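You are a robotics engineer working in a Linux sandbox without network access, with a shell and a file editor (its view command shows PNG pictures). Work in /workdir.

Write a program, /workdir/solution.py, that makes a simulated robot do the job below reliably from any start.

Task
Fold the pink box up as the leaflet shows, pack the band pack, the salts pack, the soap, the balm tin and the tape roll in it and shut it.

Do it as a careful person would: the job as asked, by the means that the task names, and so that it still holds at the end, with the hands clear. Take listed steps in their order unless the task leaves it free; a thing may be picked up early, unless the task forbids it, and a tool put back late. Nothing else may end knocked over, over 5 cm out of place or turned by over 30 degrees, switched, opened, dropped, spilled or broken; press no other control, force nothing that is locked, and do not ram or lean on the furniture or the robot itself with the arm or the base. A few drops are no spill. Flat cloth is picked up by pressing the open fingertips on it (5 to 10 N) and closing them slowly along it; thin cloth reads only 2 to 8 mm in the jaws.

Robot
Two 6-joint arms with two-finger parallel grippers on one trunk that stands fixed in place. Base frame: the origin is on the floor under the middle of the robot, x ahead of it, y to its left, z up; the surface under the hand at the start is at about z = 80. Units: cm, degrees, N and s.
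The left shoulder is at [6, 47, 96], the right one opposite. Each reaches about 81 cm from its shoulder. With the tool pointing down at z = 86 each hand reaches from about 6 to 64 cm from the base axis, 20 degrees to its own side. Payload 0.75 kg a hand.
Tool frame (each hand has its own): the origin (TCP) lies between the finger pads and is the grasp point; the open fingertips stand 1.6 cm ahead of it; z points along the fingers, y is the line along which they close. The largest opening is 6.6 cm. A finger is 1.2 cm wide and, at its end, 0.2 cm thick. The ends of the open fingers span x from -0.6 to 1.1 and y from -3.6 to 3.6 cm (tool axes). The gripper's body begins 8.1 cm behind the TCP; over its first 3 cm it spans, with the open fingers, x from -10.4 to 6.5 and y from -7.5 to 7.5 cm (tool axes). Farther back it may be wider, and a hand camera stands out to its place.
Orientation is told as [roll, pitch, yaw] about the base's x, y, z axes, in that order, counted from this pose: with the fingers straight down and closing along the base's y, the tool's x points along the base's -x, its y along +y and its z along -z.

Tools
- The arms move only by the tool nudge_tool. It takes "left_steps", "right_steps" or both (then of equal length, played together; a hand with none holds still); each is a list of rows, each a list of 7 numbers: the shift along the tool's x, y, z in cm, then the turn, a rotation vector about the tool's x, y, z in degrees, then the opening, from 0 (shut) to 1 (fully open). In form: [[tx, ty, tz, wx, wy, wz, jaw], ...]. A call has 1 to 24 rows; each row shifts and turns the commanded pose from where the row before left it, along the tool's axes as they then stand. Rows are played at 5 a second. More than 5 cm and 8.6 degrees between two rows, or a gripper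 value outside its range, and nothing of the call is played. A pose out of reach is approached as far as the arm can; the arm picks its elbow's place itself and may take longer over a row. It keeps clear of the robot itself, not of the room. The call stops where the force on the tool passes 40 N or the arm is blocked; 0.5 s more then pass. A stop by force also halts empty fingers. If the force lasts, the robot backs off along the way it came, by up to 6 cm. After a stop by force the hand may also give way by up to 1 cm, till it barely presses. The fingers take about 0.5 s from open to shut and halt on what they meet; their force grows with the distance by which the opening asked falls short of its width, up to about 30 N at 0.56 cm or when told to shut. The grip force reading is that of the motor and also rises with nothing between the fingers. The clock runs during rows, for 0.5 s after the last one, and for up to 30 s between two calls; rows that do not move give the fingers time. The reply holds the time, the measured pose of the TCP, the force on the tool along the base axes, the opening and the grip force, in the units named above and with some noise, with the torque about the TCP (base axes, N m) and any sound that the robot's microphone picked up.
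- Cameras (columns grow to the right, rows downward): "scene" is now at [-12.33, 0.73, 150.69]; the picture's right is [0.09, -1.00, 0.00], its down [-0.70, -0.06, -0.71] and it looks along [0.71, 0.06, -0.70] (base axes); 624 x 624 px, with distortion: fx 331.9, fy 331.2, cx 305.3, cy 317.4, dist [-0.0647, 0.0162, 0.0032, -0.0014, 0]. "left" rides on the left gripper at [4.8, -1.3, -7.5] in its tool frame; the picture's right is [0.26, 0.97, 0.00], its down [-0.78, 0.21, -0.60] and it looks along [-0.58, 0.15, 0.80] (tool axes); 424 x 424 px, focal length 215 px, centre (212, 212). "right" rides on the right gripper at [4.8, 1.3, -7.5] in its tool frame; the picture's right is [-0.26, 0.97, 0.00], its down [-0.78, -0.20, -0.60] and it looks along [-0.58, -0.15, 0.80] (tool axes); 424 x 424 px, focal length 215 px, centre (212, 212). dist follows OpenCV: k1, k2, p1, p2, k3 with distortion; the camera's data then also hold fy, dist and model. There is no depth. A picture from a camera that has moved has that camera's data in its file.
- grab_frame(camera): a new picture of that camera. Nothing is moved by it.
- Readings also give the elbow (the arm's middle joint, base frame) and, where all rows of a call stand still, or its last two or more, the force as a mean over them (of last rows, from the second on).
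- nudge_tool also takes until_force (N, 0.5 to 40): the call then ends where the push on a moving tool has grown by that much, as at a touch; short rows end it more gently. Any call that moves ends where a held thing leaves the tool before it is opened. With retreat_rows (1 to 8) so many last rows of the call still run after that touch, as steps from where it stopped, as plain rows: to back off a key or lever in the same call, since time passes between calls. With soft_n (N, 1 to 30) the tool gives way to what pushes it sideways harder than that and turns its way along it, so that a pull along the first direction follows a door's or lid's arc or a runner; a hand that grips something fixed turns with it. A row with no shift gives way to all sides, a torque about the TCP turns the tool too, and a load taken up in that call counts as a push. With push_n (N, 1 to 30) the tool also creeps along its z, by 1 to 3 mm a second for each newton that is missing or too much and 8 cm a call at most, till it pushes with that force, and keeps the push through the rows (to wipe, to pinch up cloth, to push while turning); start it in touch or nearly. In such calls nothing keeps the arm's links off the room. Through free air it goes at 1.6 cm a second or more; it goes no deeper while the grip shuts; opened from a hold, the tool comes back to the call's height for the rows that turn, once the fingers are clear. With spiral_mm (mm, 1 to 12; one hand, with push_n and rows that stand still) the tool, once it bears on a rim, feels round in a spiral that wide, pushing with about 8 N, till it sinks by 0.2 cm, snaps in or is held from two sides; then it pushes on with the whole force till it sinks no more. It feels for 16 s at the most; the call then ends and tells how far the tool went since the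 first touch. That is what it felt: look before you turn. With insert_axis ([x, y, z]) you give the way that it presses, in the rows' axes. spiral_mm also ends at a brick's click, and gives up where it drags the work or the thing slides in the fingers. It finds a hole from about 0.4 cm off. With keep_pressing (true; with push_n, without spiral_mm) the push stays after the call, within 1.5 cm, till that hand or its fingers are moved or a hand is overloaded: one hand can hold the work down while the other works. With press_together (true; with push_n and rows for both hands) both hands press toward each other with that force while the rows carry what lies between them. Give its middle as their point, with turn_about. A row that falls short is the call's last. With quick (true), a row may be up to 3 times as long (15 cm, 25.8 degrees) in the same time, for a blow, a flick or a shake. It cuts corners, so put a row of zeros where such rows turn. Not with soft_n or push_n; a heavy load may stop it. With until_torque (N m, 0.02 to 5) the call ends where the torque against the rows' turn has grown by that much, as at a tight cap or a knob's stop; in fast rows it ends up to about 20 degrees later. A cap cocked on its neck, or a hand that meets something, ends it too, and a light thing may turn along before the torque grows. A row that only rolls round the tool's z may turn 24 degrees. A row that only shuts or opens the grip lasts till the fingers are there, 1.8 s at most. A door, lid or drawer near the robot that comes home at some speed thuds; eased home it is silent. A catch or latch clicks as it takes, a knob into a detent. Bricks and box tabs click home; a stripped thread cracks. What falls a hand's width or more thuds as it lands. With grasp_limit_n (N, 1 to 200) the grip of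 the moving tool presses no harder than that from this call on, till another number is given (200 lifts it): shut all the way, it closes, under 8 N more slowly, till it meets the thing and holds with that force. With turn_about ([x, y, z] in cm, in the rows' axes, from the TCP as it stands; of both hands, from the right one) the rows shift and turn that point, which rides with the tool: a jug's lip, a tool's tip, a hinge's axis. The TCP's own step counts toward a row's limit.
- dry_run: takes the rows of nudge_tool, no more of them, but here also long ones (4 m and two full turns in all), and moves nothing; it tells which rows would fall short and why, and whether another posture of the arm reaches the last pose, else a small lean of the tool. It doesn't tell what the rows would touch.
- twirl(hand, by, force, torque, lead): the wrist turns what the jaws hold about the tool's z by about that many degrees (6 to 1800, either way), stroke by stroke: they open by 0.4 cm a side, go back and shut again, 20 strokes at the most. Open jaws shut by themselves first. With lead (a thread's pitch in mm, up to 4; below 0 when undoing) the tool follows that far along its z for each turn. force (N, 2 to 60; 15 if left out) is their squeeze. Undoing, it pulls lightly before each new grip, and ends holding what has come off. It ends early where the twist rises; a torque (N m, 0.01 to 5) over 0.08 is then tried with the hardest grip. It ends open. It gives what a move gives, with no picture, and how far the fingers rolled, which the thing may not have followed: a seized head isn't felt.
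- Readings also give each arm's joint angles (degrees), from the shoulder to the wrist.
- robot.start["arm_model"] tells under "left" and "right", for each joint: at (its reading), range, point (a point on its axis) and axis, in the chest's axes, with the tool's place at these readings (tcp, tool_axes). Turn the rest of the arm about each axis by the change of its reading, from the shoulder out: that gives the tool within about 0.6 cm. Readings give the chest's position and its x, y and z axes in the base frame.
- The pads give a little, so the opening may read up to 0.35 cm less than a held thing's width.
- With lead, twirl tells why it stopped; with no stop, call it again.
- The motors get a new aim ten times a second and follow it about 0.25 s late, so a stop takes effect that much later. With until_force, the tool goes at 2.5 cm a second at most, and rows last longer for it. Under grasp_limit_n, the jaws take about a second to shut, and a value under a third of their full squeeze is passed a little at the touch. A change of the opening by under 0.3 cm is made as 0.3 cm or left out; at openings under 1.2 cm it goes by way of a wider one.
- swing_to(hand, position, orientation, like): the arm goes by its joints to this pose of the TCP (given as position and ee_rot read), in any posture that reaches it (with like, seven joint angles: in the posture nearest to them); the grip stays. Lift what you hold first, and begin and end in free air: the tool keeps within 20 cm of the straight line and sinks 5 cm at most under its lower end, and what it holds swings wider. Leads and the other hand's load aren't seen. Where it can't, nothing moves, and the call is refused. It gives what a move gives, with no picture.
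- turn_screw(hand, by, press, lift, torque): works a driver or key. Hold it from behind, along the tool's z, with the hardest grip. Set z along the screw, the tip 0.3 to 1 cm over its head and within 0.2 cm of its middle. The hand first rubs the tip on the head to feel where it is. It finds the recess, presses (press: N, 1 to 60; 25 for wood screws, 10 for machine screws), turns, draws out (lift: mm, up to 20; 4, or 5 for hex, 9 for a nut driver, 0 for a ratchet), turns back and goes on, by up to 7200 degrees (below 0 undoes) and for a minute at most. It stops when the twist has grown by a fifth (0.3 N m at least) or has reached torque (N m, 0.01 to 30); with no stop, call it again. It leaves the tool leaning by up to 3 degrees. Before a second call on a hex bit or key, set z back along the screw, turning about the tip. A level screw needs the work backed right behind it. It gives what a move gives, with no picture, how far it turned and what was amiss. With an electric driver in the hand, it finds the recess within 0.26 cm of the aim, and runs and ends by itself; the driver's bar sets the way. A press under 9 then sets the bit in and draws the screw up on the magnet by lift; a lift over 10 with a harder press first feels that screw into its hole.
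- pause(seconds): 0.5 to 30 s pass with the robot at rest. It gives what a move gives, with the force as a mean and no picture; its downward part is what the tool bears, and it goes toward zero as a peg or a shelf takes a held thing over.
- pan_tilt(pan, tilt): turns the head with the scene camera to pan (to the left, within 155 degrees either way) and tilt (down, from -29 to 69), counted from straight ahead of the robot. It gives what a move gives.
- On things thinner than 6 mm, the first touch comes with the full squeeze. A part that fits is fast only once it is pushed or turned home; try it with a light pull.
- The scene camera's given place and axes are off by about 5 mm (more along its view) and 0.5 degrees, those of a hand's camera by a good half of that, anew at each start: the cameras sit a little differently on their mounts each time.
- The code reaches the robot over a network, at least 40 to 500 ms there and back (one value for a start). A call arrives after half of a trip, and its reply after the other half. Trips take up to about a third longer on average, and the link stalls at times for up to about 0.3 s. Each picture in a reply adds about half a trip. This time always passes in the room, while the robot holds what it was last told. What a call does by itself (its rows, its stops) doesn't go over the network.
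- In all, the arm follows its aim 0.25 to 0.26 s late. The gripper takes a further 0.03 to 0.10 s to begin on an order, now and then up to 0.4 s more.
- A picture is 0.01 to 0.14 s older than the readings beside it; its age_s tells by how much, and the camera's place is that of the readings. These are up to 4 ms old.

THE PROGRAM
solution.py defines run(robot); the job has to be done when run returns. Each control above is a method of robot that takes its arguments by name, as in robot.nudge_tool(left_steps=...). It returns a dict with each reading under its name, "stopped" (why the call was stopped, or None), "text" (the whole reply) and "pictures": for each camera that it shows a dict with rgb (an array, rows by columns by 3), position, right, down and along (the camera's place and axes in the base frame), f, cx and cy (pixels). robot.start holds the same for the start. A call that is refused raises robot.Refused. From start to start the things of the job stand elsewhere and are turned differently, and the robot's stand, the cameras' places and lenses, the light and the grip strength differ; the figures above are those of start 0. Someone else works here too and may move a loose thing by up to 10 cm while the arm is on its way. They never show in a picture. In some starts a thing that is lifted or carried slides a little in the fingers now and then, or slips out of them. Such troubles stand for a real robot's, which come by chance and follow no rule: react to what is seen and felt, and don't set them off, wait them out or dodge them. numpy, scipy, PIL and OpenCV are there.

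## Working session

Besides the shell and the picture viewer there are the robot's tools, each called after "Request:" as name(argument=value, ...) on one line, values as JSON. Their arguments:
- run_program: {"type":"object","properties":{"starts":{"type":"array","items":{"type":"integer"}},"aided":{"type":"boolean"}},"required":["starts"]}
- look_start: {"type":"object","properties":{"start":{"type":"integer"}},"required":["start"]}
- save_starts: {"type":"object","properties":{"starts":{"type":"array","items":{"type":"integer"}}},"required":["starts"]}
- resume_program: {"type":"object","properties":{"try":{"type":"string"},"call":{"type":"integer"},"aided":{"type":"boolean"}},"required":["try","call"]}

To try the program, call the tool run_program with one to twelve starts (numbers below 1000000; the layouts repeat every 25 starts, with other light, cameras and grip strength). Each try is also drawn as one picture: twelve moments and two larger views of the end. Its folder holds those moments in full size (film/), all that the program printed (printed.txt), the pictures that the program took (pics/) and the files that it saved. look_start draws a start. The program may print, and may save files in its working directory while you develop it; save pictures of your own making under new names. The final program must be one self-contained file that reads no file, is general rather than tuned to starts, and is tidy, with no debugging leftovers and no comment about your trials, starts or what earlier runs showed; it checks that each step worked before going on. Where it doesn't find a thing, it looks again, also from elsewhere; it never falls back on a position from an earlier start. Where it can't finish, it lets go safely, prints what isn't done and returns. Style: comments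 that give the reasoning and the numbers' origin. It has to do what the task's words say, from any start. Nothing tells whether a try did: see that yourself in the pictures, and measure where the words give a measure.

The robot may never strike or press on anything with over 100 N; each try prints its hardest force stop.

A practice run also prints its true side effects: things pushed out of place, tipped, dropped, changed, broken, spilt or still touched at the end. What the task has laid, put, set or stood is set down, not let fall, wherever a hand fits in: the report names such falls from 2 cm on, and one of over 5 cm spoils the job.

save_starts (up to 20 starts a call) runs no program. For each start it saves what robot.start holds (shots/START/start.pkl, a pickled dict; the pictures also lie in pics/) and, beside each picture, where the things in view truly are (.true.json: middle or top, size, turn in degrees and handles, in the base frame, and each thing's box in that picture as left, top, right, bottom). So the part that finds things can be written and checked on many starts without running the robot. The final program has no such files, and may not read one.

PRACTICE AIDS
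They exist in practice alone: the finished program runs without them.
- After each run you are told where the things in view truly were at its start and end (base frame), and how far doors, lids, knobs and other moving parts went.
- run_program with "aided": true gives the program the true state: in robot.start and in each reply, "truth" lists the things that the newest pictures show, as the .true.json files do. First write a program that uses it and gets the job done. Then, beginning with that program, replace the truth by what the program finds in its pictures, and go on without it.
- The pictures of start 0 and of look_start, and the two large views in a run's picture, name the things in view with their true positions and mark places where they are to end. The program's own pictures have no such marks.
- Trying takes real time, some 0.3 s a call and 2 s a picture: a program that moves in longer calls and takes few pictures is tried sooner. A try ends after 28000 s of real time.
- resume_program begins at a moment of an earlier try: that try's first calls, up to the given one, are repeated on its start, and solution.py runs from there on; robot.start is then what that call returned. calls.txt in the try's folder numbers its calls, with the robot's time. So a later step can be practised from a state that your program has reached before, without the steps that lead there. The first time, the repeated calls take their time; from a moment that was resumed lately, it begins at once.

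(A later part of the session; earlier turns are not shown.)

```bash
cd /workdir && cat src/30_vision.py src/35_goods.py
```

```text
# ---------------------------------------------------------------- pictures

def sample(image, uv):
    """Bilinear lookup at pixel coordinates of any shape."""
    flat = np.ascontiguousarray(uv, np.float32).reshape(-1, uv.shape[-2], 2)
    out = cv2.remap(image, flat, None, cv2.INTER_LINEAR, borderMode=cv2.BORDER_REPLICATE)
    return out.reshape(uv.shape[:-1] + image.shape[2:])


def disc(radius):
    return cv2.getStructuringElement(cv2.MORPH_ELLIPSE, (2 * radius + 1,) * 2)


class View:
    """A picture with the best guess of where its camera truly was."""

    def __init__(self, picture, arm=None):
        self.arm, self.rgb = arm, np.asarray(picture["rgb"])
        self.f = vec(picture["f"], picture.get("fy", picture["f"]))
        self.centre = vec(picture["cx"], picture["cy"]) - 0.5
        self.dist = np.array(picture.get("dist", np.zeros(5)), float)
        self.p = np.array(picture["position"], float)
        self.R = orthonormal(np.array([picture[k] for k in ("right", "down", "along")]).T)
        self.pivot = self.p
        if arm:
            self.read = arm.read_p, arm.read_R
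            lever = self.p - arm.read_p + arm.read_R @ arm.mount
            self.pivot = arm.read_p + arm.offset
            self.p, self.R = self.pivot + arm.twist @ lever, arm.twist @ self.R
        self.given = self.p, self.R
        # Logarithms make the contrasts independent of exposure and colour cast.
        log = np.log(cv2.GaussianBlur(self.rgb.astype(np.float32), (0, 0), 0.8) + 12)
        self.log = log
        self.light = log.mean(2)
        self.pink = log[..., 0] + log[..., 2] - 2 * log[..., 1]
        # The robot is nearly black: broad dark patches may hide anything.
        bright = np.percentile(self.rgb.max(2), 90)
        dark = (cv2.blur(self.rgb.max(2), (3, 3)) < 0.42 * bright) & (self.pink < 0.22)
        self.dark = cv2.morphologyEx(dark.astype(np.uint8), cv2.MORPH_OPEN, disc(3))
        self.hidden = cv2.dilate(self.dark, disc(4))
        if arm:
            pose = arm.pose()
            for s in (-1, 1):
                tip = pose.tip + pose.R @ vec(0, s * pose.gap / 2, -0.2)
                cv2.circle(self.hidden, tuple(int(v) for v in self.project(tip)), 16, 1, -1)

    def depth(self, points):
        return (points - self.p) @ self.R[:, 2]

    def project(self, points):
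        c = (points - self.p) @ self.R
        xy = np.clip(c[..., :2] / np.maximum(c[..., 2:], 1e-3), -2, 2)
        if self.dist.any():
            k1, k2, p1, p2, k3 = self.dist
            x, y = xy[..., 0], xy[..., 1]
            r2 = x * x + y * y
            k = 1 + r2 * (k1 + r2 * (k2 + r2 * k3))
            xy = np.stack([x * k + 2 * p1 * x * y + p2 * (r2 + 2 * x * x),
                           y * k + 2 * p2 * x * y + p1 * (r2 + 2 * y * y)], -1)
        return xy * self.f + self.centre

    def rays(self, uv):
        K = np.array([[self.f[0], 0, self.centre[0]], [0, self.f[1], self.centre[1]], [0, 0, 1]])
        xy = cv2.undistortPoints(np.array(uv, float).reshape(-1, 1, 2), K, self.dist)[:, 0]
        return np.c_[xy, np.ones(len(xy))] @ self.R.T

    def inside(self, uv, margin=3):
        return ((uv > margin) & (uv < vec(*self.light.shape[::-1]) - 1 - margin)).all(-1)

    def shift(self, spin, move):
        """Correct the camera's pose by a turn about its pivot and a shift."""
        R = rot(spin)
        self.p, self.R = self.pivot + move + R @ (self.p - self.pivot), R @ self.R
        self.pivot = self.pivot + move

    def correction(self):
        """Turn and shift of the camera since the picture was taken."""
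        p, R = self.given
        spin = self.R @ R.T
        return rotvec(spin), self.p - p - (np.eye(3) - spin.T) @ (self.p - self.pivot)

    def from_above(self, image, xs, ys, z):
        """The image laid on a level grid, and which cells it shows."""
        grid = np.stack([*np.meshgrid(xs, ys), np.full((len(ys), len(xs)), z)], -1)
        uv = self.project(grid)
        return sample(image, uv), self.inside(uv) & (self.depth(grid) > 2)


def find_mount(view):
    """The hand camera's offset on its mount, from where it sees the open fingertips.

    The outlines are those of the fingers in the left camera; the right one is its mirror.
    """
    arm = view.arm
    outlines = ([(104, 151.3), (139.2, 148.2), (137.3, 169.5), (118.3, 203.5)],
                [(277.5, 242.6), (271.5, 200.6), (279.6, 183.6), (312.6, 202.6)])
    light = view.light if arm.name == "left" else view.light[:, ::-1].copy()
    shifts = np.stack(np.meshgrid(*[np.arange(-16, 16.1, 0.5)] * 2), -1)
    across, targets = [], []
    for side, outline in zip((-1, 1), np.array(outlines)):
        score = 0.0
        for a, b in zip(outline[:-1], outline[1:]):
            n = unit(vec(b[1] - a[1], a[0] - b[0]))
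            uv = shifts[:, :, None] + np.linspace(a, b, 14)[2:-2]
            score = score + (sample(light, uv + n) - sample(light, uv - n)).mean(-1)
        uv = outline[1:3].mean(0) + shifts.reshape(-1, 2)[score.argmax()]
        if arm.name == "right":
            uv[0], side = light.shape[1] - 1 - uv[0], -side
        ray = unit(view.rays(uv)[0])
        pose = arm.pose()
        across.append(np.eye(3) - np.outer(ray, ray))
        targets.append(across[-1] @ (pose.tip + side * pose.gap / 2 * pose.R[:, 1] - view.p))
    move = np.linalg.lstsq(np.vstack(across), np.concatenate(targets), rcond=None)[0]
    return arm.mount + arm.pose().R.T @ move


def find_blank(view):
    """The flat blank in a scene picture: its outline is slid and turned over the pink."""
    cell = 0.5
    xs, ys = np.arange(-10, 110, cell), np.arange(-50, 100, cell)
    pink, seen = view.from_above(view.pink, xs, ys, TABLE)
    seen &= view.from_above(view.dark, xs, ys, TABLE)[0] == 0
    # The card reads about 0.35 and the bench about -0.15.
    vote = (np.clip((pink - 0.1) / 0.15, -1, 1) * seen).astype(np.float32)
    best = (-np.inf,)
    for yaw in range(-180, 180, 3):
        shape = np.zeros((145, 145), np.uint8)
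        for panel in PANELS.values():
            corners = panel.outline @ turn(Z, yaw)[:2, :2].T / cell + 72
            cv2.fillPoly(shape, [np.round(corners * 16).astype(np.int32)], 1, shift=4)
        template = 2.0 * shape - cv2.dilate(shape, disc(5))
        _, score, _, (i, j) = cv2.minMaxLoc(
            cv2.matchTemplate(vote, template.astype(np.float32), cv2.TM_CCORR))
        best = max(best, (score / np.abs(template).sum(), xs[i + 72], ys[j + 72], yaw))
    return Box(*best[1:]), best[0]


# ---------------------------------------------------------------- fitting the model

def edge_samples():
    """Points along the cut edges and creases: panel, place, direction, normal, is crease."""
    rows = []
    for name, panel in PANELS.items():
        for crease, edges in enumerate((panel.cuts, panel.creases)):
            for a, b, n in edges:
                length = np.linalg.norm(b - a)
                count = max(1, round(length / (1.4 if length > 8 else 0.8)))
                rows += [(list(PANELS).index(name), *(a + (b - a) * (i + 0.5) / count),
                          *unit(b - a), *n, crease) for i in range(count) if length > 1]
    return np.array(rows)


SAMPLES = edge_samples()
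OWNER, IS_CREASE = SAMPLES[:, 0].astype(int), SAMPLES[:, 7] > 0


def lineage(name):
    return [] if name == "floor" else [name] + lineage(PANELS[name].parent)


MOVED_BY = np.array([[hinge in lineage(name) for hinge in HINGES] for name in PANELS])


def covered(points, owner, eye, frames):
    """Which points another panel hides from the eye."""
    out = np.zeros(len(points), bool)
    for k, (name, panel) in enumerate(PANELS.items()):
        R, t = frames[name]
        e, local = (eye - t) @ R, (points - t) @ R
        face = CARD if e[2] > CARD / 2 else 0.0
        behind = (face - local[:, 2]) * np.sign(e[2] - face) > 0.12
        f = (e[2] - face) / np.where(behind, e[2] - local[:, 2], 1.0)
        hit = e[:2] + f[:, None] * (local[:, :2] - e[:2])
        sides = np.roll(panel.hull, -1, 0) - panel.hull
        d = hit[:, None] - panel.hull
        within = (sides[:, 0] * d[..., 1] - sides[:, 1] * d[..., 0]) / np.hypot(*sides.T)
        out |= behind & (within.min(1) > -0.05) & (owner != k)
    return out


class Edges:
    """The model's edges as one view should see them."""

    def __init__(self, view, box, only=None):
        frames = box.frames()
        Rs = np.array([frames[name][0] for name in PANELS])[OWNER]
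        ts = np.array([frames[name][1] for name in PANELS])[OWNER]
        flat = np.c_[SAMPLES[:, 1:3], np.full(len(SAMPLES), CARD / 2)]
        middle = np.einsum("nij,nj->ni", Rs, flat) + ts
        facing = np.einsum("ni,ni->n", view.p - middle, Rs[:, :, 2])
        # What shows is the outline of the face that is turned to the camera.
        points = middle + np.sign(facing)[:, None] * CARD / 2 * Rs[:, :, 2]
        uv = view.project(points)
        along = view.project(points + 0.05 * np.einsum("nij,nj->ni", Rs[:, :, :2], SAMPLES[:, 3:5]))
        out = view.project(points + 0.05 * np.einsum("nij,nj->ni", Rs[:, :, :2], SAMPLES[:, 5:7]))
        along, out = (along - uv) / 0.05, (out - uv) / 0.05
        stretch = np.linalg.norm(along, axis=1)
        along /= stretch[:, None] + 1e-9
        normal = np.c_[along[:, 1], -along[:, 0]]
        scale = (normal * out).sum(1)           # pixels a cm, across the edge
        normal *= np.sign(scale)[:, None]
        angles = np.array([box.angle.get(name, 0.0) for name in PANELS])[OWNER]
        keep = view.inside(uv) & (view.depth(points) > 3) & (stretch > 1.2)
        keep &= ~IS_CREASE | ((facing > 0) & (np.abs(angles) < 100) & (np.abs(scale) > 2))
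        if only is not None:
            keep &= only[OWNER]
        keep[keep] = ~covered(points[keep], OWNER[keep], view.p, frames)
        self.view, self.frames, self.index = view, frames, np.flatnonzero(keep)
        self.owner, self.crease, self.scale = OWNER[keep], IS_CREASE[keep], np.abs(scale[keep])
        self.points, self.uv = points[keep], uv[keep]
        self.along, self.normal, self.angle = along[keep], normal[keep], angles[keep]

    def response(self, offsets):
        """How much the picture looks like each edge (0 to 1), at offsets across it."""
        view = self.view
        uv = self.uv[:, None] + offsets[None, :, None] * self.normal[:, None]
        n, t = self.normal[:, None], self.along[:, None]

        def strip(image, across):
            return sum(sample(image, uv + across * n + k * t) for k in (-2.0, 0.0, 2.0)) / 3

        # A cut edge has card on its inner side and something else, or other light, beyond.
        pink_in, pink_out = strip(view.pink, -1.3), strip(view.pink, 1.3)
        step = strip(view.light, -1.1) - strip(view.light, 1.1)
        cut = (np.maximum(pink_in - pink_out, 0) / 0.25 + np.abs(step) / 0.12)
        cut *= np.clip((strip(view.pink, -2.5) - 0.05) / 0.15, 0, 1)
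        # A crease is a faint dark band about half a centimetre wide.
        half = np.clip(0.42 * self.scale, 2, 9)[:, None, None]
        band = (strip(view.light, -half) + strip(view.light, half)) / 2 - strip(view.light, 0)
        fold = np.maximum(band, 0) / 0.03 * (np.minimum(pink_in, pink_out) > 0.15)
        value = np.where(self.crease[:, None], fold, cut)
        known = view.inside(uv) & (sample(view.hidden, uv) == 0)
        return value / (1 + value) * known, known

    def by_motion(self):
        """Pixels across each edge for a cm of motion of its point, along the base axes."""
        return np.stack([((self.view.project(self.points + 0.01 * e) - self.uv)
                          * self.normal).sum(1) / 0.01 for e in np.eye(3)], 1)


def fit(views, box, loose=None, slide=0.5, spin=1.5, lift=0.0, reach=(12, 7, 4, 2.5, 2.5)):
    """Move the model, and correct the cameras, till its edges lie on those of the pictures.

    loose gives the creases that may have changed, each with its spread in degrees; slide
    (cm), spin and lift (degrees) are the spreads of the box's pose. Returns the new box,
    with box.found, the share of each panel's edges in view that was found, and
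    box.spread, what is left of the creases' spreads.
    """
    loose = loose or {}
    before, box = box, box.copy()
    free = [h for h in HINGES if h in loose]
    spreads = [[math.radians(lift) + 1e-5] * 2 + [math.radians(spin) + 1e-5]
               + [slide + 1e-4] * 2 + [0.2 * lift + 1e-4], np.radians([loose[h] for h in free])]
    spreads = np.concatenate(spreads + [view.spread for view in views])
    first = 6 + len(free)
    for width in reach:
        offsets = np.linspace(-width, width, int(min(61, 6 * width + 1)) | 1)
        rows, misses, weights, owners = [], [], [], []
        for k, view in enumerate(views):
            edges = Edges(view, box)
            if not len(edges.uv):
                continue
            value, known = edges.response(offsets)
            peak = np.zeros_like(known)
            peak[:, 1:-1] = ((value[:, 1:-1] >= value[:, :-2]) & (value[:, 1:-1] > value[:, 2:])
                             & known[:, :-2] & known[:, 2:])
            liked = value * peak * np.exp(-0.5 * (offsets / width) ** 2)
            best, i = liked.argmax(1), np.arange(len(value))
            a, b, c = (value[i, np.clip(best + d, 0, len(offsets) - 1)] for d in (-1, 0, 1))
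            fine = np.clip(0.5 * (a - c) / np.minimum(a - 2 * b + c, -1e-6), -0.5, 0.5)
            weight = np.clip((b * peak[i, best] - 0.25) / 0.3, 0, 1)
            weight *= np.where(edges.crease, np.where(np.abs(edges.angle) < 20, 0.5, 0.15), 1.0)
            g = edges.by_motion()
            J = np.zeros((len(g), len(spreads)))
            J[:, :3], J[:, 3:6] = np.cross(edges.points - box.p, g), g
            for j, hinge in enumerate(free):
                R, t = edges.frames[hinge]
                panel = PANELS[hinge]
                J[:, 6 + j] = (np.cross(edges.points - R @ panel.pivot - t, g) @ (R @ panel.axis)
                               * MOVED_BY[edges.owner, HINGES.index(hinge)])
            J[:, first + 6 * k:first + 6 * k + 6] = -np.c_[np.cross(edges.points - view.pivot, g), g]
            shown = known[:, len(offsets) // 2] | (weight > 0)
            rows.append(J[shown])
            misses.append((offsets[best] + fine * (offsets[1] - offsets[0]))[shown])
            weights.append(weight[shown])
            owners.append(np.where(edges.crease, -1, edges.owner)[shown])
        if not rows:
            raise Trouble("the box is out of sight")
        J, miss, weight, owner = (np.concatenate(v) for v in (rows, misses, weights, owners))
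        gone = np.concatenate([rotvec(box.R @ before.R.T), box.p - before.p,
                               np.radians([box.angle[h] - before.angle[h] for h in free])]
                              + [np.concatenate(view.correction()) for view in views])
        d = np.zeros(len(spreads))
        for tight in (1.0, 0.7, 0.5, 0.35, 0.3, 0.3):
            # Neighbouring samples err alike, so each counts as if it were 2 px off.
            w = weight / (1 + ((miss - J @ d) / (tight * width)) ** 2) ** 2 / max(2, width / 3) ** 2
            H = (J.T * w) @ J + np.diag(spreads ** -2.0)
            d = np.linalg.solve(H, (J.T * w) @ miss - gone / spreads ** 2)
        box.R, box.p = rot(d[:3]) @ box.R, box.p + d[3:6]
        for j, hinge in enumerate(free):
            box.angle[hinge] += math.degrees(d[6 + j])
        for k, view in enumerate(views):
            view.shift(*d[first + 6 * k:first + 6 * k + 6].reshape(2, 3))
    good = (weight > 0) & (np.abs(miss - J @ d) < 1.5)
    box.found = {name: (int(good[owner == k].sum()), int((owner == k).sum()))
                 for k, name in enumerate(PANELS)}
    box.quality = float(good.mean()) if len(good) else 0.0
    box.count = int(good.sum())
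    left = np.degrees(np.sqrt(np.diag(np.linalg.inv(H))))
    box.spread = dict(zip(free, left[6:first]))
    return box




# ---------------------------------------------------------------- the goods

COMPASS = np.array([(math.cos(a), math.sin(a)) for a in np.arange(24) * math.pi / 12])


class Good:
    """A thing to pack: its size (cm), its colour, and its place in the box's frame.

    p is the middle of its underside, and yaw the direction of its length.
    """

    def __init__(self, name, size, hues, slot, lid_only=False):
        self.name, self.size, self.hues, self.slot = name, vec(*size), hues, slot
        self.round, self.lid_only = size[0] == size[1], lid_only
        self.p, self.yaw = None, 0.0

    def held(self, p, side, lean, gap=0.0):
        """The hand on it as it lies at p. The hand leans toward side, where its camera is.

        The fingertips stay above the tray's rim, which stands 0.6 cm over its floor.
        """
        height = max(0.75, self.size[2] - 1.45) + 0.5 * sin(lean)
        return Pose(p + height * Z, turn(Z, side - 180) @ turn(Y, -lean) @ DOWN, gap)

    def corners(self, size):
        """Points whose hull is the coloured part of the thing."""
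        if self.round:
            # The tin's colour is on a label, 0.2 cm inside its rim.
            outline = COMPASS * (size[0] / 2 - 0.2 * self.lid_only)
        else:
            outline = size[:2] / 2 * np.array([(1, 1), (1, -1), (-1, -1), (-1, 1)])
        levels = [size[2]] if self.lid_only else [0.0, size[2]]
        return np.array([(*xy, z) for xy in outline for z in levels])

    def patches(self, view):
        """Outlines of the patches of its hue, at several depths of colour, as the light varies."""
        hue, saturation, value = cv2.split(cv2.cvtColor(
            cv2.GaussianBlur(view.rgb.astype(np.float32), (0, 0), 0.7), cv2.COLOR_RGB2HSV))
        depth = saturation * np.sqrt(value / np.percentile(value, 90))
        depth *= (hue > self.hues[0]) & (hue < self.hues[1])
        for level in (0.12, 0.18, 0.26, 0.35, 0.43, 0.5, 0.57):
            raw = (depth > level).astype(np.uint8)
            # The coloured fringes of edges are rubbed out, and the white print is closed over.
            mask = cv2.morphologyEx(raw, cv2.MORPH_CLOSE, disc(3 if view.arm else 1))
            mask = cv2.morphologyEx(mask, cv2.MORPH_OPEN, disc(2 if view.arm else 1))
            for outline in cv2.findContours(mask, cv2.RETR_EXTERNAL, cv2.CHAIN_APPROX_SIMPLE)[0]:
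                hull = cv2.convexHull(outline)
                if cv2.contourArea(hull) > (200 if view.arm else 40):
                    inside = cv2.fillConvexPoly(np.zeros_like(raw), hull, 1) > 0
                    # A patch at a level far below its own colour has merged with something.
                    if raw[inside].mean() > 0.55 and np.percentile(depth[inside], 80) > max(0.22, 1.15 * level):
                        yield hull[:, 0].astype(float)

    def match(self, view, outline, size, z):
        """Place and turn the thing so that it reaches as far as the patch in every direction.

        Returns the misfit in cm, the place and the yaw. Its height is free by a few mm.
        """
        extent = (outline @ COMPASS.T).max(0) + 0.4
        ray = view.rays((outline.min(0) + outline.max(0)) / 2)[0]
        if ray[2] > -0.2:
            return math.inf, None, 0.0
        middle = view.p + ray * (z + size[2] / 2 - view.p[2]) / ray[2]
        scale, corners = view.depth(middle) / view.f[0], self.corners(size)
        span = (extent[:12] + extent[12:]).max() * scale / np.linalg.norm(size[:2])
        if not (0.4 < span < 1.8 and 15 < middle[0] < 68 and -45 < middle[1] < 60):
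            return math.inf, None, 0.0

        def miss(s):
            points = corners @ turn(Z, s[3]).T + s[:3]
            return ((view.project(points) @ COMPASS.T).max(0) - extent) * scale

        def prior(s):
            return vec(0, 0, (s[2] - z) / 2, 0)

        best = (math.inf, None, 0.0)
        for yaw in (0.0,) if self.round else (0.0, 45.0, 90.0, 135.0):
            s = vec(*middle[:2], z, yaw)
            for _ in range(7):
                r = miss(s)
                J = np.array([(miss(s + e) - r) / e.sum() for e in np.diag([0.02, 0.02, 0.02, 0.5])]).T
                w = 1 / (1 + (r / 0.3) ** 2)        # a hidden corner must not pull
                s -= np.linalg.solve((J.T * w) @ J + np.diag([1e-3, 1e-3, 0.5, 1e-4]), (J.T * w) @ r + prior(s))
            misfit = np.abs(miss(s)).mean() + 0.1 * abs(s[2] - z)
            if misfit < best[0]:
                best = misfit, s[:3], wrap(s[3], 180)
        return best

    def find(self, view, within=None):
        """Look for it in a picture, on the bench and, if told so, near where it last was."""
        found = []
        for outline in self.patches(view):
            # Bench, box floor and tray lie within 0.4 cm of each other.
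            misfit, p, yaw = self.match(view, outline, self.size, TABLE + 0.3)
            if misfit < 0.4:
                away = 0.0 if self.p is None else np.linalg.norm((p - self.p)[:2])
                if within is None or away < within:
                    found.append((misfit + 0.005 * away, p, yaw))
        if found:
            self.misfit, self.p, self.yaw = min(found, key=lambda f: f[0])
        return bool(found)


def make_goods():
    """Hues are in degrees. The slots leave room for the fingers on both sides of each thing."""
    return [Good("band pack", (7.0, 4.0, 2.2), (140, 205), (-4.6, 3.3)),
            Good("salts pack", (5.6, 4.0, 2.4), (248, 310), (-5.6, -2.7)),
            Good("soap", (6.2, 3.6, 1.9), (14, 44), (4.6, 3.3)),
            Good("balm tin", (4.4, 4.4, 1.9), (42, 70), (0.8, -2.7), lid_only=True),
            Good("tape roll", (4.6, 4.6, 2.5), (205, 247), (6.5, -2.7))]
```

```bash
cd /workdir && cat src/40_moves.py src/50_job.py
```

```text
# ---------------------------------------------------------------- ways to fold a crease

def sin(degrees):
    return math.sin(math.radians(degrees))


def cos(degrees):
    return math.cos(math.radians(degrees))


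def heading(degrees):
    return vec(cos(degrees), sin(degrees))


def ramp(a, b, rows):
    """From one pose to another in so many rows."""
    return [a.toward(b, (i + 1) / rows) for i in range(rows)]


class Section:
    """Hand poses in an upright plane: u runs from the origin along out, v up from the bench.

    The fingers close in that plane. side (+1 or -1) says on which side of it the hand's
    camera is, and lean tips the hand out of it, about the line between the fingertips.
    """

    def __init__(self, origin, out, side=1, lean=0.0):
        self.origin, self.out = vec(*origin[:2], TABLE), unit(out * vec(1, 1, 0))
        self.axis = np.cross(self.out, Z)
        x = side * self.axis
        self.R = turn(self.out, lean) @ np.array([x, np.cross(-Z, x), -Z]).T

    def pose(self, u, v, tilt, gap, press=0.0, squeeze=0.0):
        """The inner fingertip is at (u, v); a positive tilt lifts the outer one."""
        T = turn(self.axis, tilt)
        tip = self.origin + u * self.out + v * Z + gap / 2 * (T @ self.out)
        return Pose(tip, T @ self.R, gap, press, squeeze)

    def bearing(self, inset, tilt, gap, press, squeeze=0.0):
        """The inner fingertip bears on the card at inset from the crease."""
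        return self.pose(-inset, tip_height(tilt), tilt, gap, press, squeeze)


def tip_height(tilt):
    """Of a fingertip's inner corner on the card: tips are 0.2 cm thick, and touch 0.1 cm early."""
    return CARD + 0.1 + 0.2 * sin(max(tilt, 0))


def stroke_path(length, inset, start, end, tilt):
    """Fold angle, tilt and opening of the hand, step by step, from start to end.

    The inner fingertip holds the card down and the outer finger has the panel's edge.
    While the panel is within 45 degrees of the closing line, the pad's friction (about
    0.85) locks the edge on the finger, and only tilting the hand carries it up. After
    that the edge slides, and closing the jaws does the rest. Past 55 degrees of tilt
    the gripper's body would near the bench, so a flat panel takes several strokes.
    """
    def edge(angle):
        return vec(inset, CARD / 2 - tip_height(tilt)) + length * heading(angle)

    depth = edge(start) @ heading(tilt + 90)        # of the edge, up the finger
    steps, sliding = [], False
    for angle in np.append(np.arange(start, end - 3, 7.0), end):
        e = edge(angle)
        if not sliding:
            tilt = math.degrees(math.atan2(e[1], e[0]) - math.asin(depth / np.linalg.norm(e)))
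            sliding = angle - tilt > 45
            if tilt > 55:
                break
        else:
            tilt = max(tilt, min(tilt + 5, 45.0))
        if angle - tilt <= 90:
            gap = e @ heading(tilt) + CARD / 2 * sin(angle - tilt)
        elif e @ heading(tilt) > 0.1:
            # The fingertip has taken over from the finger's face and pushes on the panel.
            gap = (e @ heading(angle - 90) + CARD / 2) / sin(angle - tilt)
        else:
            break                                   # the edge has met the inner finger
        steps.append((angle, tilt, gap, sliding))
    return steps


def spring_back(angle):
    """Where a crease comes to rest after being bent so far; it keeps more if held."""
    return max(0.0, 0.55 * (angle - 13))


def front_profile(wall, inner, reach):
    """Points of the front wall's outer face in its section: (u, v) of the wall's top, of
    the inner wall's top, and of the inner wall at reach from its top.

    wall and inner are the directions of the two walls; the strip between them halves the turn.
    """
    top = vec(0, CARD / 2) + WALL * heading(wall)
    strip = (wall + inner) / 2
    knee = top + (TOP_Y - INNER_Y) * heading(strip)
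    return [point + CARD / 2 * heading(normal - 90) for point, normal in (
        (top, wall), (knee, strip), (knee + reach * heading(inner), inner))]
# ---------------------------------------------------------------- the job

PRESS = 12.0        # N on the fingertip that holds the card down; its friction must bear PINCH
PINCH = 9.0         # N between the fingers while they carry a panel by its edge
CLEAR = TABLE + 9   # fingertips this high pass over every wall but the upright lid
GENTLE = 8.0        # N on the goods: their cartons are light
CARRY = 6.5         # cm that a carried thing is lifted: the walls are 5 cm high
PARKED = Pose([30, -35, 105], DOWN, OPEN)


class Job:
    def __init__(self, robot):
        self.robot = robot
        self.left, self.right = Arm(robot, "left"), Arm(robot, "right")
        self.box = None

    # ------------------------------------------------------------ folding

    def across(self, name, side=1, lean=0.0, beyond=0.0):
        """The section through the middle of a crease, or of a line so far beyond it."""
        panel = PANELS[name]
        R, t = self.box.frames()[panel.parent]
        middle = panel.pivot + beyond * panel.out
        if name.startswith("wing"):
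            middle[1] = 22.2        # the wing's edge is straight only from 18.3 to 26.1
        return Section(R @ middle + t, R @ panel.out, side, lean)

    def grasp_for(self, name, tilts):
        """Side and lean with which the arm gets through the tilts at its ease."""
        def merit(grasp):
            section = self.across(name, *grasp)
            ease = self.left.ease([section.bearing(1.5, t, 6.0, 0) for t in tilts])
            return min(ease, 8) - abs(grasp[1]) / 5 + ease / 100
        return max(((side, lean) for side in (1, -1) for lean in (0, 14, -14, 24, -24)), key=merit)

    def stroke(self, section, length, start, end, inset, hold, tilt):
        """One pinch of a panel between its edge and the card inside its crease.

        Returns by how many degrees a flat panel wants another tilt at the next try.
        """
        arm = self.left
        flat = start < 9
        # A flat panel's edge is held by the last millimetre or two of the fingertip, and
        # a hard pinch would squeeze it out.
        rows, pinch, press = (1, 12.0, self.press) if flat else (1, PINCH + 2, PRESS + 2)
        inset = min(inset, OPEN - 0.55 - length * cos(start) - CARD / 2 * sin(start))
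        steps = stroke_path(length, inset, start, end, tilt)
        # The outer finger comes down well outside the panel, and then moves in.
        wide = min(1.2, max(0.0, inset - 0.6)) if start > 35 else 1.2
        arm.move(section.pose(wide - inset, 6.5, tilt, OPEN), section.pose(wide - inset, 1.6, tilt, OPEN),
                 section.pose(-inset, 1.1, tilt, OPEN))
        if start < 20:
            arm.settle(0.12, 2)
        arm.move(*ramp(arm.goal, section.bearing(inset, tilt, OPEN, press), 3))
        spare, amiss = 0.0, 0.0
        if not steps[0][3]:
            # The jaws close till the outer finger has the edge, and tell where it lies.
            before = arm.pose()
            stopped = not arm.move(arm.goal.but(squeeze=OPEN), rest=4, grasp_limit_n=pinch)
            now = arm.pose()
            slid = (now.tip - before.tip) @ section.out + (before.gap - now.gap) / 2
            spare = now.gap - steps[0][2]
            if start < 4 and spare < -1.0:
                amiss = -0.5        # the outer fingertip went over the card
            if stopped or start < 4 and slid > 0.8:
                amiss = 0.4         # it stuck on the bench, and the inner one slid
            self.trace("pinch tilt %.1f slid %.2f spare %.2f amiss %.1f" % (tilt, slid, spare, amiss))
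            section.origin += section.out * ((now.tip - section.origin) @ section.out - now.gap / 2 + inset)
            arm.goal = section.bearing(inset, tilt, now.gap, press, OPEN)
        if not amiss:
            # While the edge is locked on the finger the jaws keep their force; once it
            # slides, they have to close in step with the arm.
            path = [section.bearing(inset, t, gap + (0 if sliding else spare),
                                    min(press, PRESS + 2) if angle > 45 else press,
                                    0.1 if sliding else 0.7 if angle - t > 28 else OPEN)
                    for angle, t, gap, sliding in steps]
            slow = [pose for i, (a, b) in enumerate(zip(path, path[1:]))
                    for pose in ramp(a, b, 2 if i == 0 else rows if i < 5 else 1)]
            done = arm.move(*ramp(arm.goal, path[0], 2), *slow, speed=6.5, grasp_limit_n=pinch)
            if done and hold:
                arm.wait(hold)
            if flat and not done:
                self.press -= 2
            self.trace("stroke %.0f>%.0f press %d pinch %.1f" % (start, steps[-1][0], press, pinch))
            # The panel is eased back to rest while the blank is still held, or it would jump.
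            back = [section.bearing(inset, t, min(OPEN, gap + 0.4), 4) for angle, t, gap, _ in steps
                    if angle > spring_back(steps[-1][0]) - 7]
            if done:
                arm.move(*back[::-1], speed=8)
        # Jaws that open while tilted would drive the lower finger into the bench: lift first.
        lifted = arm.goal.but(0.8 * Z, gap=arm.width, press=0.0, squeeze=0.0)
        arm.move(*ramp(arm.goal.but(gap=arm.width, squeeze=0.0), lifted, 2),
                 lifted.but(1.5 * Z, gap=min(OPEN, arm.width + 1.5)), section.pose(-inset, 7.5, 0, OPEN))
        return amiss

    def fold(self, name, least, end, hold=3.0):
        """Fold a panel till it stays at least so far up, bending it to end for that.

        The card keeps about 0.55 of a fold, and 0.6 of one that is held for some seconds.
        """
        arm = self.left
        crease, hinges, beyond, lead, inset = name, [name], 0.0, 0.0, None
        length = PANELS[name].length
        if name == "inner":         # the two creases of the wall's top act as one between them
            crease, hinges, beyond, length, inset = "top", ["top", "inner"], 0.33, 5.1, 4.0
        elif name == "front":       # the bent top of the wall serves as its edge
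            length, lead, inset = 5.1, 0.0, 2.0
        grasp = self.grasp_for(crease, range(-3, 58, 10))
        if name == "flap":          # from close by, too few edges show to aim by
            arm.travel(self.across(crease, *grasp, beyond).pose(-8, 15, 0, OPEN), CLEAR)
        else:
            arm.travel(self.across(crease, *grasp, beyond).pose(-2, 7.5, 0, OPEN), CLEAR)
        # On a flat panel the outer fingertip has to hover below the card's face: of the
        # 2.6 degrees that the card's thickness makes across the jaws, it takes four fifths.
        dip, self.press = -2.0, 18.0
        for _ in range(16):
            self.look(arm, hinges)
            angle = max(0.0, sum(self.box.angle[h] for h in hinges))
            if angle >= least:
                return
            dip += self.stroke(self.across(crease, *grasp, beyond), length, angle + lead, end + lead,
                               inset or length + 0.2, hold if angle > 22 else 0,
                               min(1.0, dip + angle / 4))
            if name == "flap":
                arm.move(self.across(crease, *grasp, beyond).pose(-8, 15, 0, OPEN))
        raise Trouble("the %s panel would not fold" % name)

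    def fold_ear(self, name, least):
        """One fingertip pins the floor in the corner and the other swings the ear round it."""
        arm = self.left
        sx, sy = (1 if name[-1] == "+" else -1), (1 if name.startswith("back") else -1)

        def path():
            along, inward = self.box.R @ vec(0, -sy, 0), self.box.R @ vec(-sx, 0, 0)
            # The pinning finger also backs the side wall: were that to lean in, the ear
            # would dig into the floor. The finger widens by 2.3 cm toward the camera,
            # which faces the robot, so at the far wall it stands closer and leans.
            side = 1 if np.cross(-along, Z) @ (self.box.R @ X) < 0 else -1
            a, b, lean = (3.4, 1.2, 7.0 * sy) if sx > 0 else (3.4, 1.7, 0.0)
            swing = ((55, 6.5), (32, 6.5), (10, 6.5), (-10, 6.1), (-28, 5.3), (-44, 4.2),
                     (-56, 3.0), (-62, 1.7), (-64, 0.4))
            if self.box.angle[name] > 62:
                # To go farther, the ear has to pass the pin, and ends at the finger's back.
                a, b, lean = 3.6, 5.8, 0.0
                swing = ((16, 6.5), (24, 5.1), (38, 3.9), (56, 3.1), (74, 2.8), (84, 2.7))
            pin = self.box.at(sx * HALF_X, sy * EAR_Y) + a * along + b * inward
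            return [Section(pin, -cos(t) * along - sin(t) * inward, side, lean).bearing(0, 3, gap, 9)
                    for t, gap in swing]

        for attempt in range(5):
            arm.travel(path()[0].but(7 * Z, press=0), TABLE + 7)
            self.look(arm, [name, "side" + name[-1]])
            if self.box.angle[name] >= least:
                return
            poses = path()
            arm.move(poses[0].but(6 * Z, press=0), poses[0].but(0.8 * Z, press=0))
            done = arm.move(*ramp(arm.goal, poses[0], 2), *poses[1:], speed=6, rest=10, grasp_limit_n=9)
            self.trace("ear")
            if done:
                arm.move(*[p.but(press=4) for p in poses[-2:-5:-1]])
            arm.move(arm.goal.but(0.6 * Z, press=0), arm.goal.but(7 * Z, press=0))
            arm.grip(OPEN)
        raise Trouble("the %s would not fold" % name)

    def roll_front(self):
        """Raise the front wall and roll its inner wall over the ears till the tabs click.

        The wall springs back, so the right hand holds it up, with the inner wall half
        over, till the left hand has come from pinning the floor and squeezes it home.
        """
        left, right = self.left, self.right

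        def section(x, side):
            return Section(self.box.at(x, FRONT_Y), self.box.R @ -Y, side)

        def vee(side, wall, gap, up=3.8, off=0.0, press=0.0):
            """The lower fingertip is on the wall's outer face, so far up it."""
            lower = vec(0, CARD / 2) + up * heading(wall) + (CARD / 2 + off) * heading(wall - 90)
            return section(-8.5, side).pose(*(lower - gap * heading(tilt)), tilt, gap, press)

        tilt = -42.0
        side = max((1, -1), key=lambda s: right.ease([vee(s, 45, OPEN), vee(s, 90, 2)]))
        print(side, [right.ease([vee(s, 45, OPEN), vee(s, 90, 2)]) for s in (1, -1)])
        pin = Pose(self.box.at(4, 4, CARD), self.box.R @ DOWN, 3.0, PRESS + 3)
        left.travel(pin.but(8 * Z, press=0), CLEAR)
        self.look(left, ["front"])
        pin.tip = self.box.at(4, 4, CARD)
        left.move(pin.but(0.8 * Z, press=0))
        left.move(*ramp(left.goal, pin, 3))
        wall = self.box.angle["front"]
        right.travel(vee(side, wall, OPEN, 9.5, 2.6), TABLE + 8)
        self.look(right, ["front"], first=True)
        gap = 2.8
        right.move(vee(side, wall, gap, 6.5, 0.7))
        right.settle(0.2, 3)
        self.trace("ready", right)
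        right.move(vee(side, wall, gap, 3.7, 0.5), speed=4)
        self.trace("vee", right)
        right.move(*[vee(side, a, gap, 3.7, -0.3 * (a > 85)) for a in np.linspace(wall, 90, 6)], speed=4, rest=2)
        self.trace("wall up", right)
        self.snap("right")
        for up in (3.0, 2.3):
            right.move(vee(side, 90, gap, up, -0.3, 3), speed=2, rest=2)
            self.trace("half over", right)
        self.snap("right"); self.save("half")

        def cage(inner, slack=0.0):
            *corners, touch = front_profile(90, inner, 3.8)
            return section(8.5, self.left_side).pose(touch[0] - slack, touch[1], 0, CARD / 2 - touch[0] + 2 * slack)

        self.left_side = 1 if section(0, 1).R[:, 0] @ X < 0 else -1
        left.move(*ramp(left.goal, pin.but(0.8 * Z, press=0), 2), pin.but(8.5 * Z, press=0))
        self.trace("unpinned")
        wide = cage(215, 1.1)
        left.move(wide.but(6 * Z))
        left.settle(0.15)
        self.snap("left")
        left.move(wide, speed=6, grasp_limit_n=12)
        self.trace("straddled")
        left.move(*[cage(a) for a in (225, 240)], speed=2)
        self.trace("240")
        right.move(vee(side, 90, 4.0, 2.3, 0.5))
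        right.move(right.goal.but(-8 * right.goal.R[:, 2]))
        left.move(*[cage(a) for a in (255, 270)], speed=2)
        self.trace("270")
        left.move(left.goal.but(squeeze=OPEN), rest=5, grasp_limit_n=200)
        self.trace("squeezed")
        left.move(left.goal.but(gap=3, squeeze=0))
        left.move(left.goal.but(7 * Z))
        left.grip(OPEN)
        right.travel(Pose([30, -35, 105], DOWN, OPEN), 100)
        self.look(left, ["front", "top", "inner"])

    def drag(self, x, y, yaw):
        """Slide the blank, with both fingertips pressed on its floor."""
        arm = self.left
        arm.travel(Pose(self.box.at(0, 0, 7), self.box.R @ DOWN, OPEN), TABLE + 7)
        self.look(arm, [])
        start = Pose(self.box.at(0, 0, CARD), self.box.R @ DOWN, OPEN, 8)
        arm.move(start.but(0.8 * Z, press=0))
        arm.move(*ramp(arm.goal, start, 2), start.but(tip=vec(x, y, TABLE + CARD), R=turn(Z, yaw) @ DOWN), speed=5)
        self.trace("dragged")
        arm.move(arm.goal.but(7 * Z, press=0))
        self.box = Box(x, y, yaw)



    def place(self, x, y, yaw):
        """Move the box by its near side wall."""
        arm = self.left
        goal = Box(x, y, yaw)

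        def holding(box, side):
            return Section(box.at(-HALF_X, 0), box.R @ -X, side).pose(0, 2.8, 0, 0)

        side = max((1, -1), key=lambda s: arm.ease([holding(b, s) for b in (self.box, goal)]))
        arm.travel(holding(self.box, side).but(5 * Z, gap=OPEN), CLEAR)
        self.look(arm, ["side-"])
        start, end = holding(self.box, side), holding(goal, side)
        lean = self.box.R @ -X * 3.8 * cos(self.box.angle["side-"])
        arm.move(start.but(lean + 3.5 * Z, gap=5), start.but(lean, gap=5))
        arm.move(start, speed=4, rest=4, grasp_limit_n=14)
        # Lifted a little, the box rubs on the bench with its own weight only.
        arm.move(start.but(0.6 * Z), end.but(0.6 * Z), end, speed=6)
        arm.settle(0.2, 2)
        lean = goal.R @ -X * 3.8 * cos(self.box.angle["side-"])
        arm.move(end.but(lean, gap=5), speed=4)
        arm.move(end.but(lean + 5 * Z, gap=5), end.but(5 * Z, gap=OPEN))
        self.box.p, self.box.R = goal.p, goal.R
        self.look(arm, ["side-"])

    def straighten(self, name):
        """Push a side wall upright, with the floor pinned: its crease's friction keeps it there."""
        arm = self.left
        side = self.grasp_for(name, [3])[0]
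        arm.travel(self.across(name, side).pose(-2.8, 8, 0, OPEN), CLEAR)
        self.look(arm, [name])
        section = self.across(name, side)
        arm.move(section.pose(-2.8, 1.1, 4, OPEN))
        arm.move(*ramp(arm.goal, section.bearing(2.8, 4, OPEN, 9), 2), section.bearing(2.8, 4, 2.6, 9), speed=3,
                 rest=5, grasp_limit_n=6)
        self.trace("straight")
        arm.move(section.bearing(2.8, 4, 5.0, 4), section.pose(-2.8, 1.1, 4, OPEN), section.pose(-2.8, 8, 0, OPEN))
        self.look(arm, [name])
```

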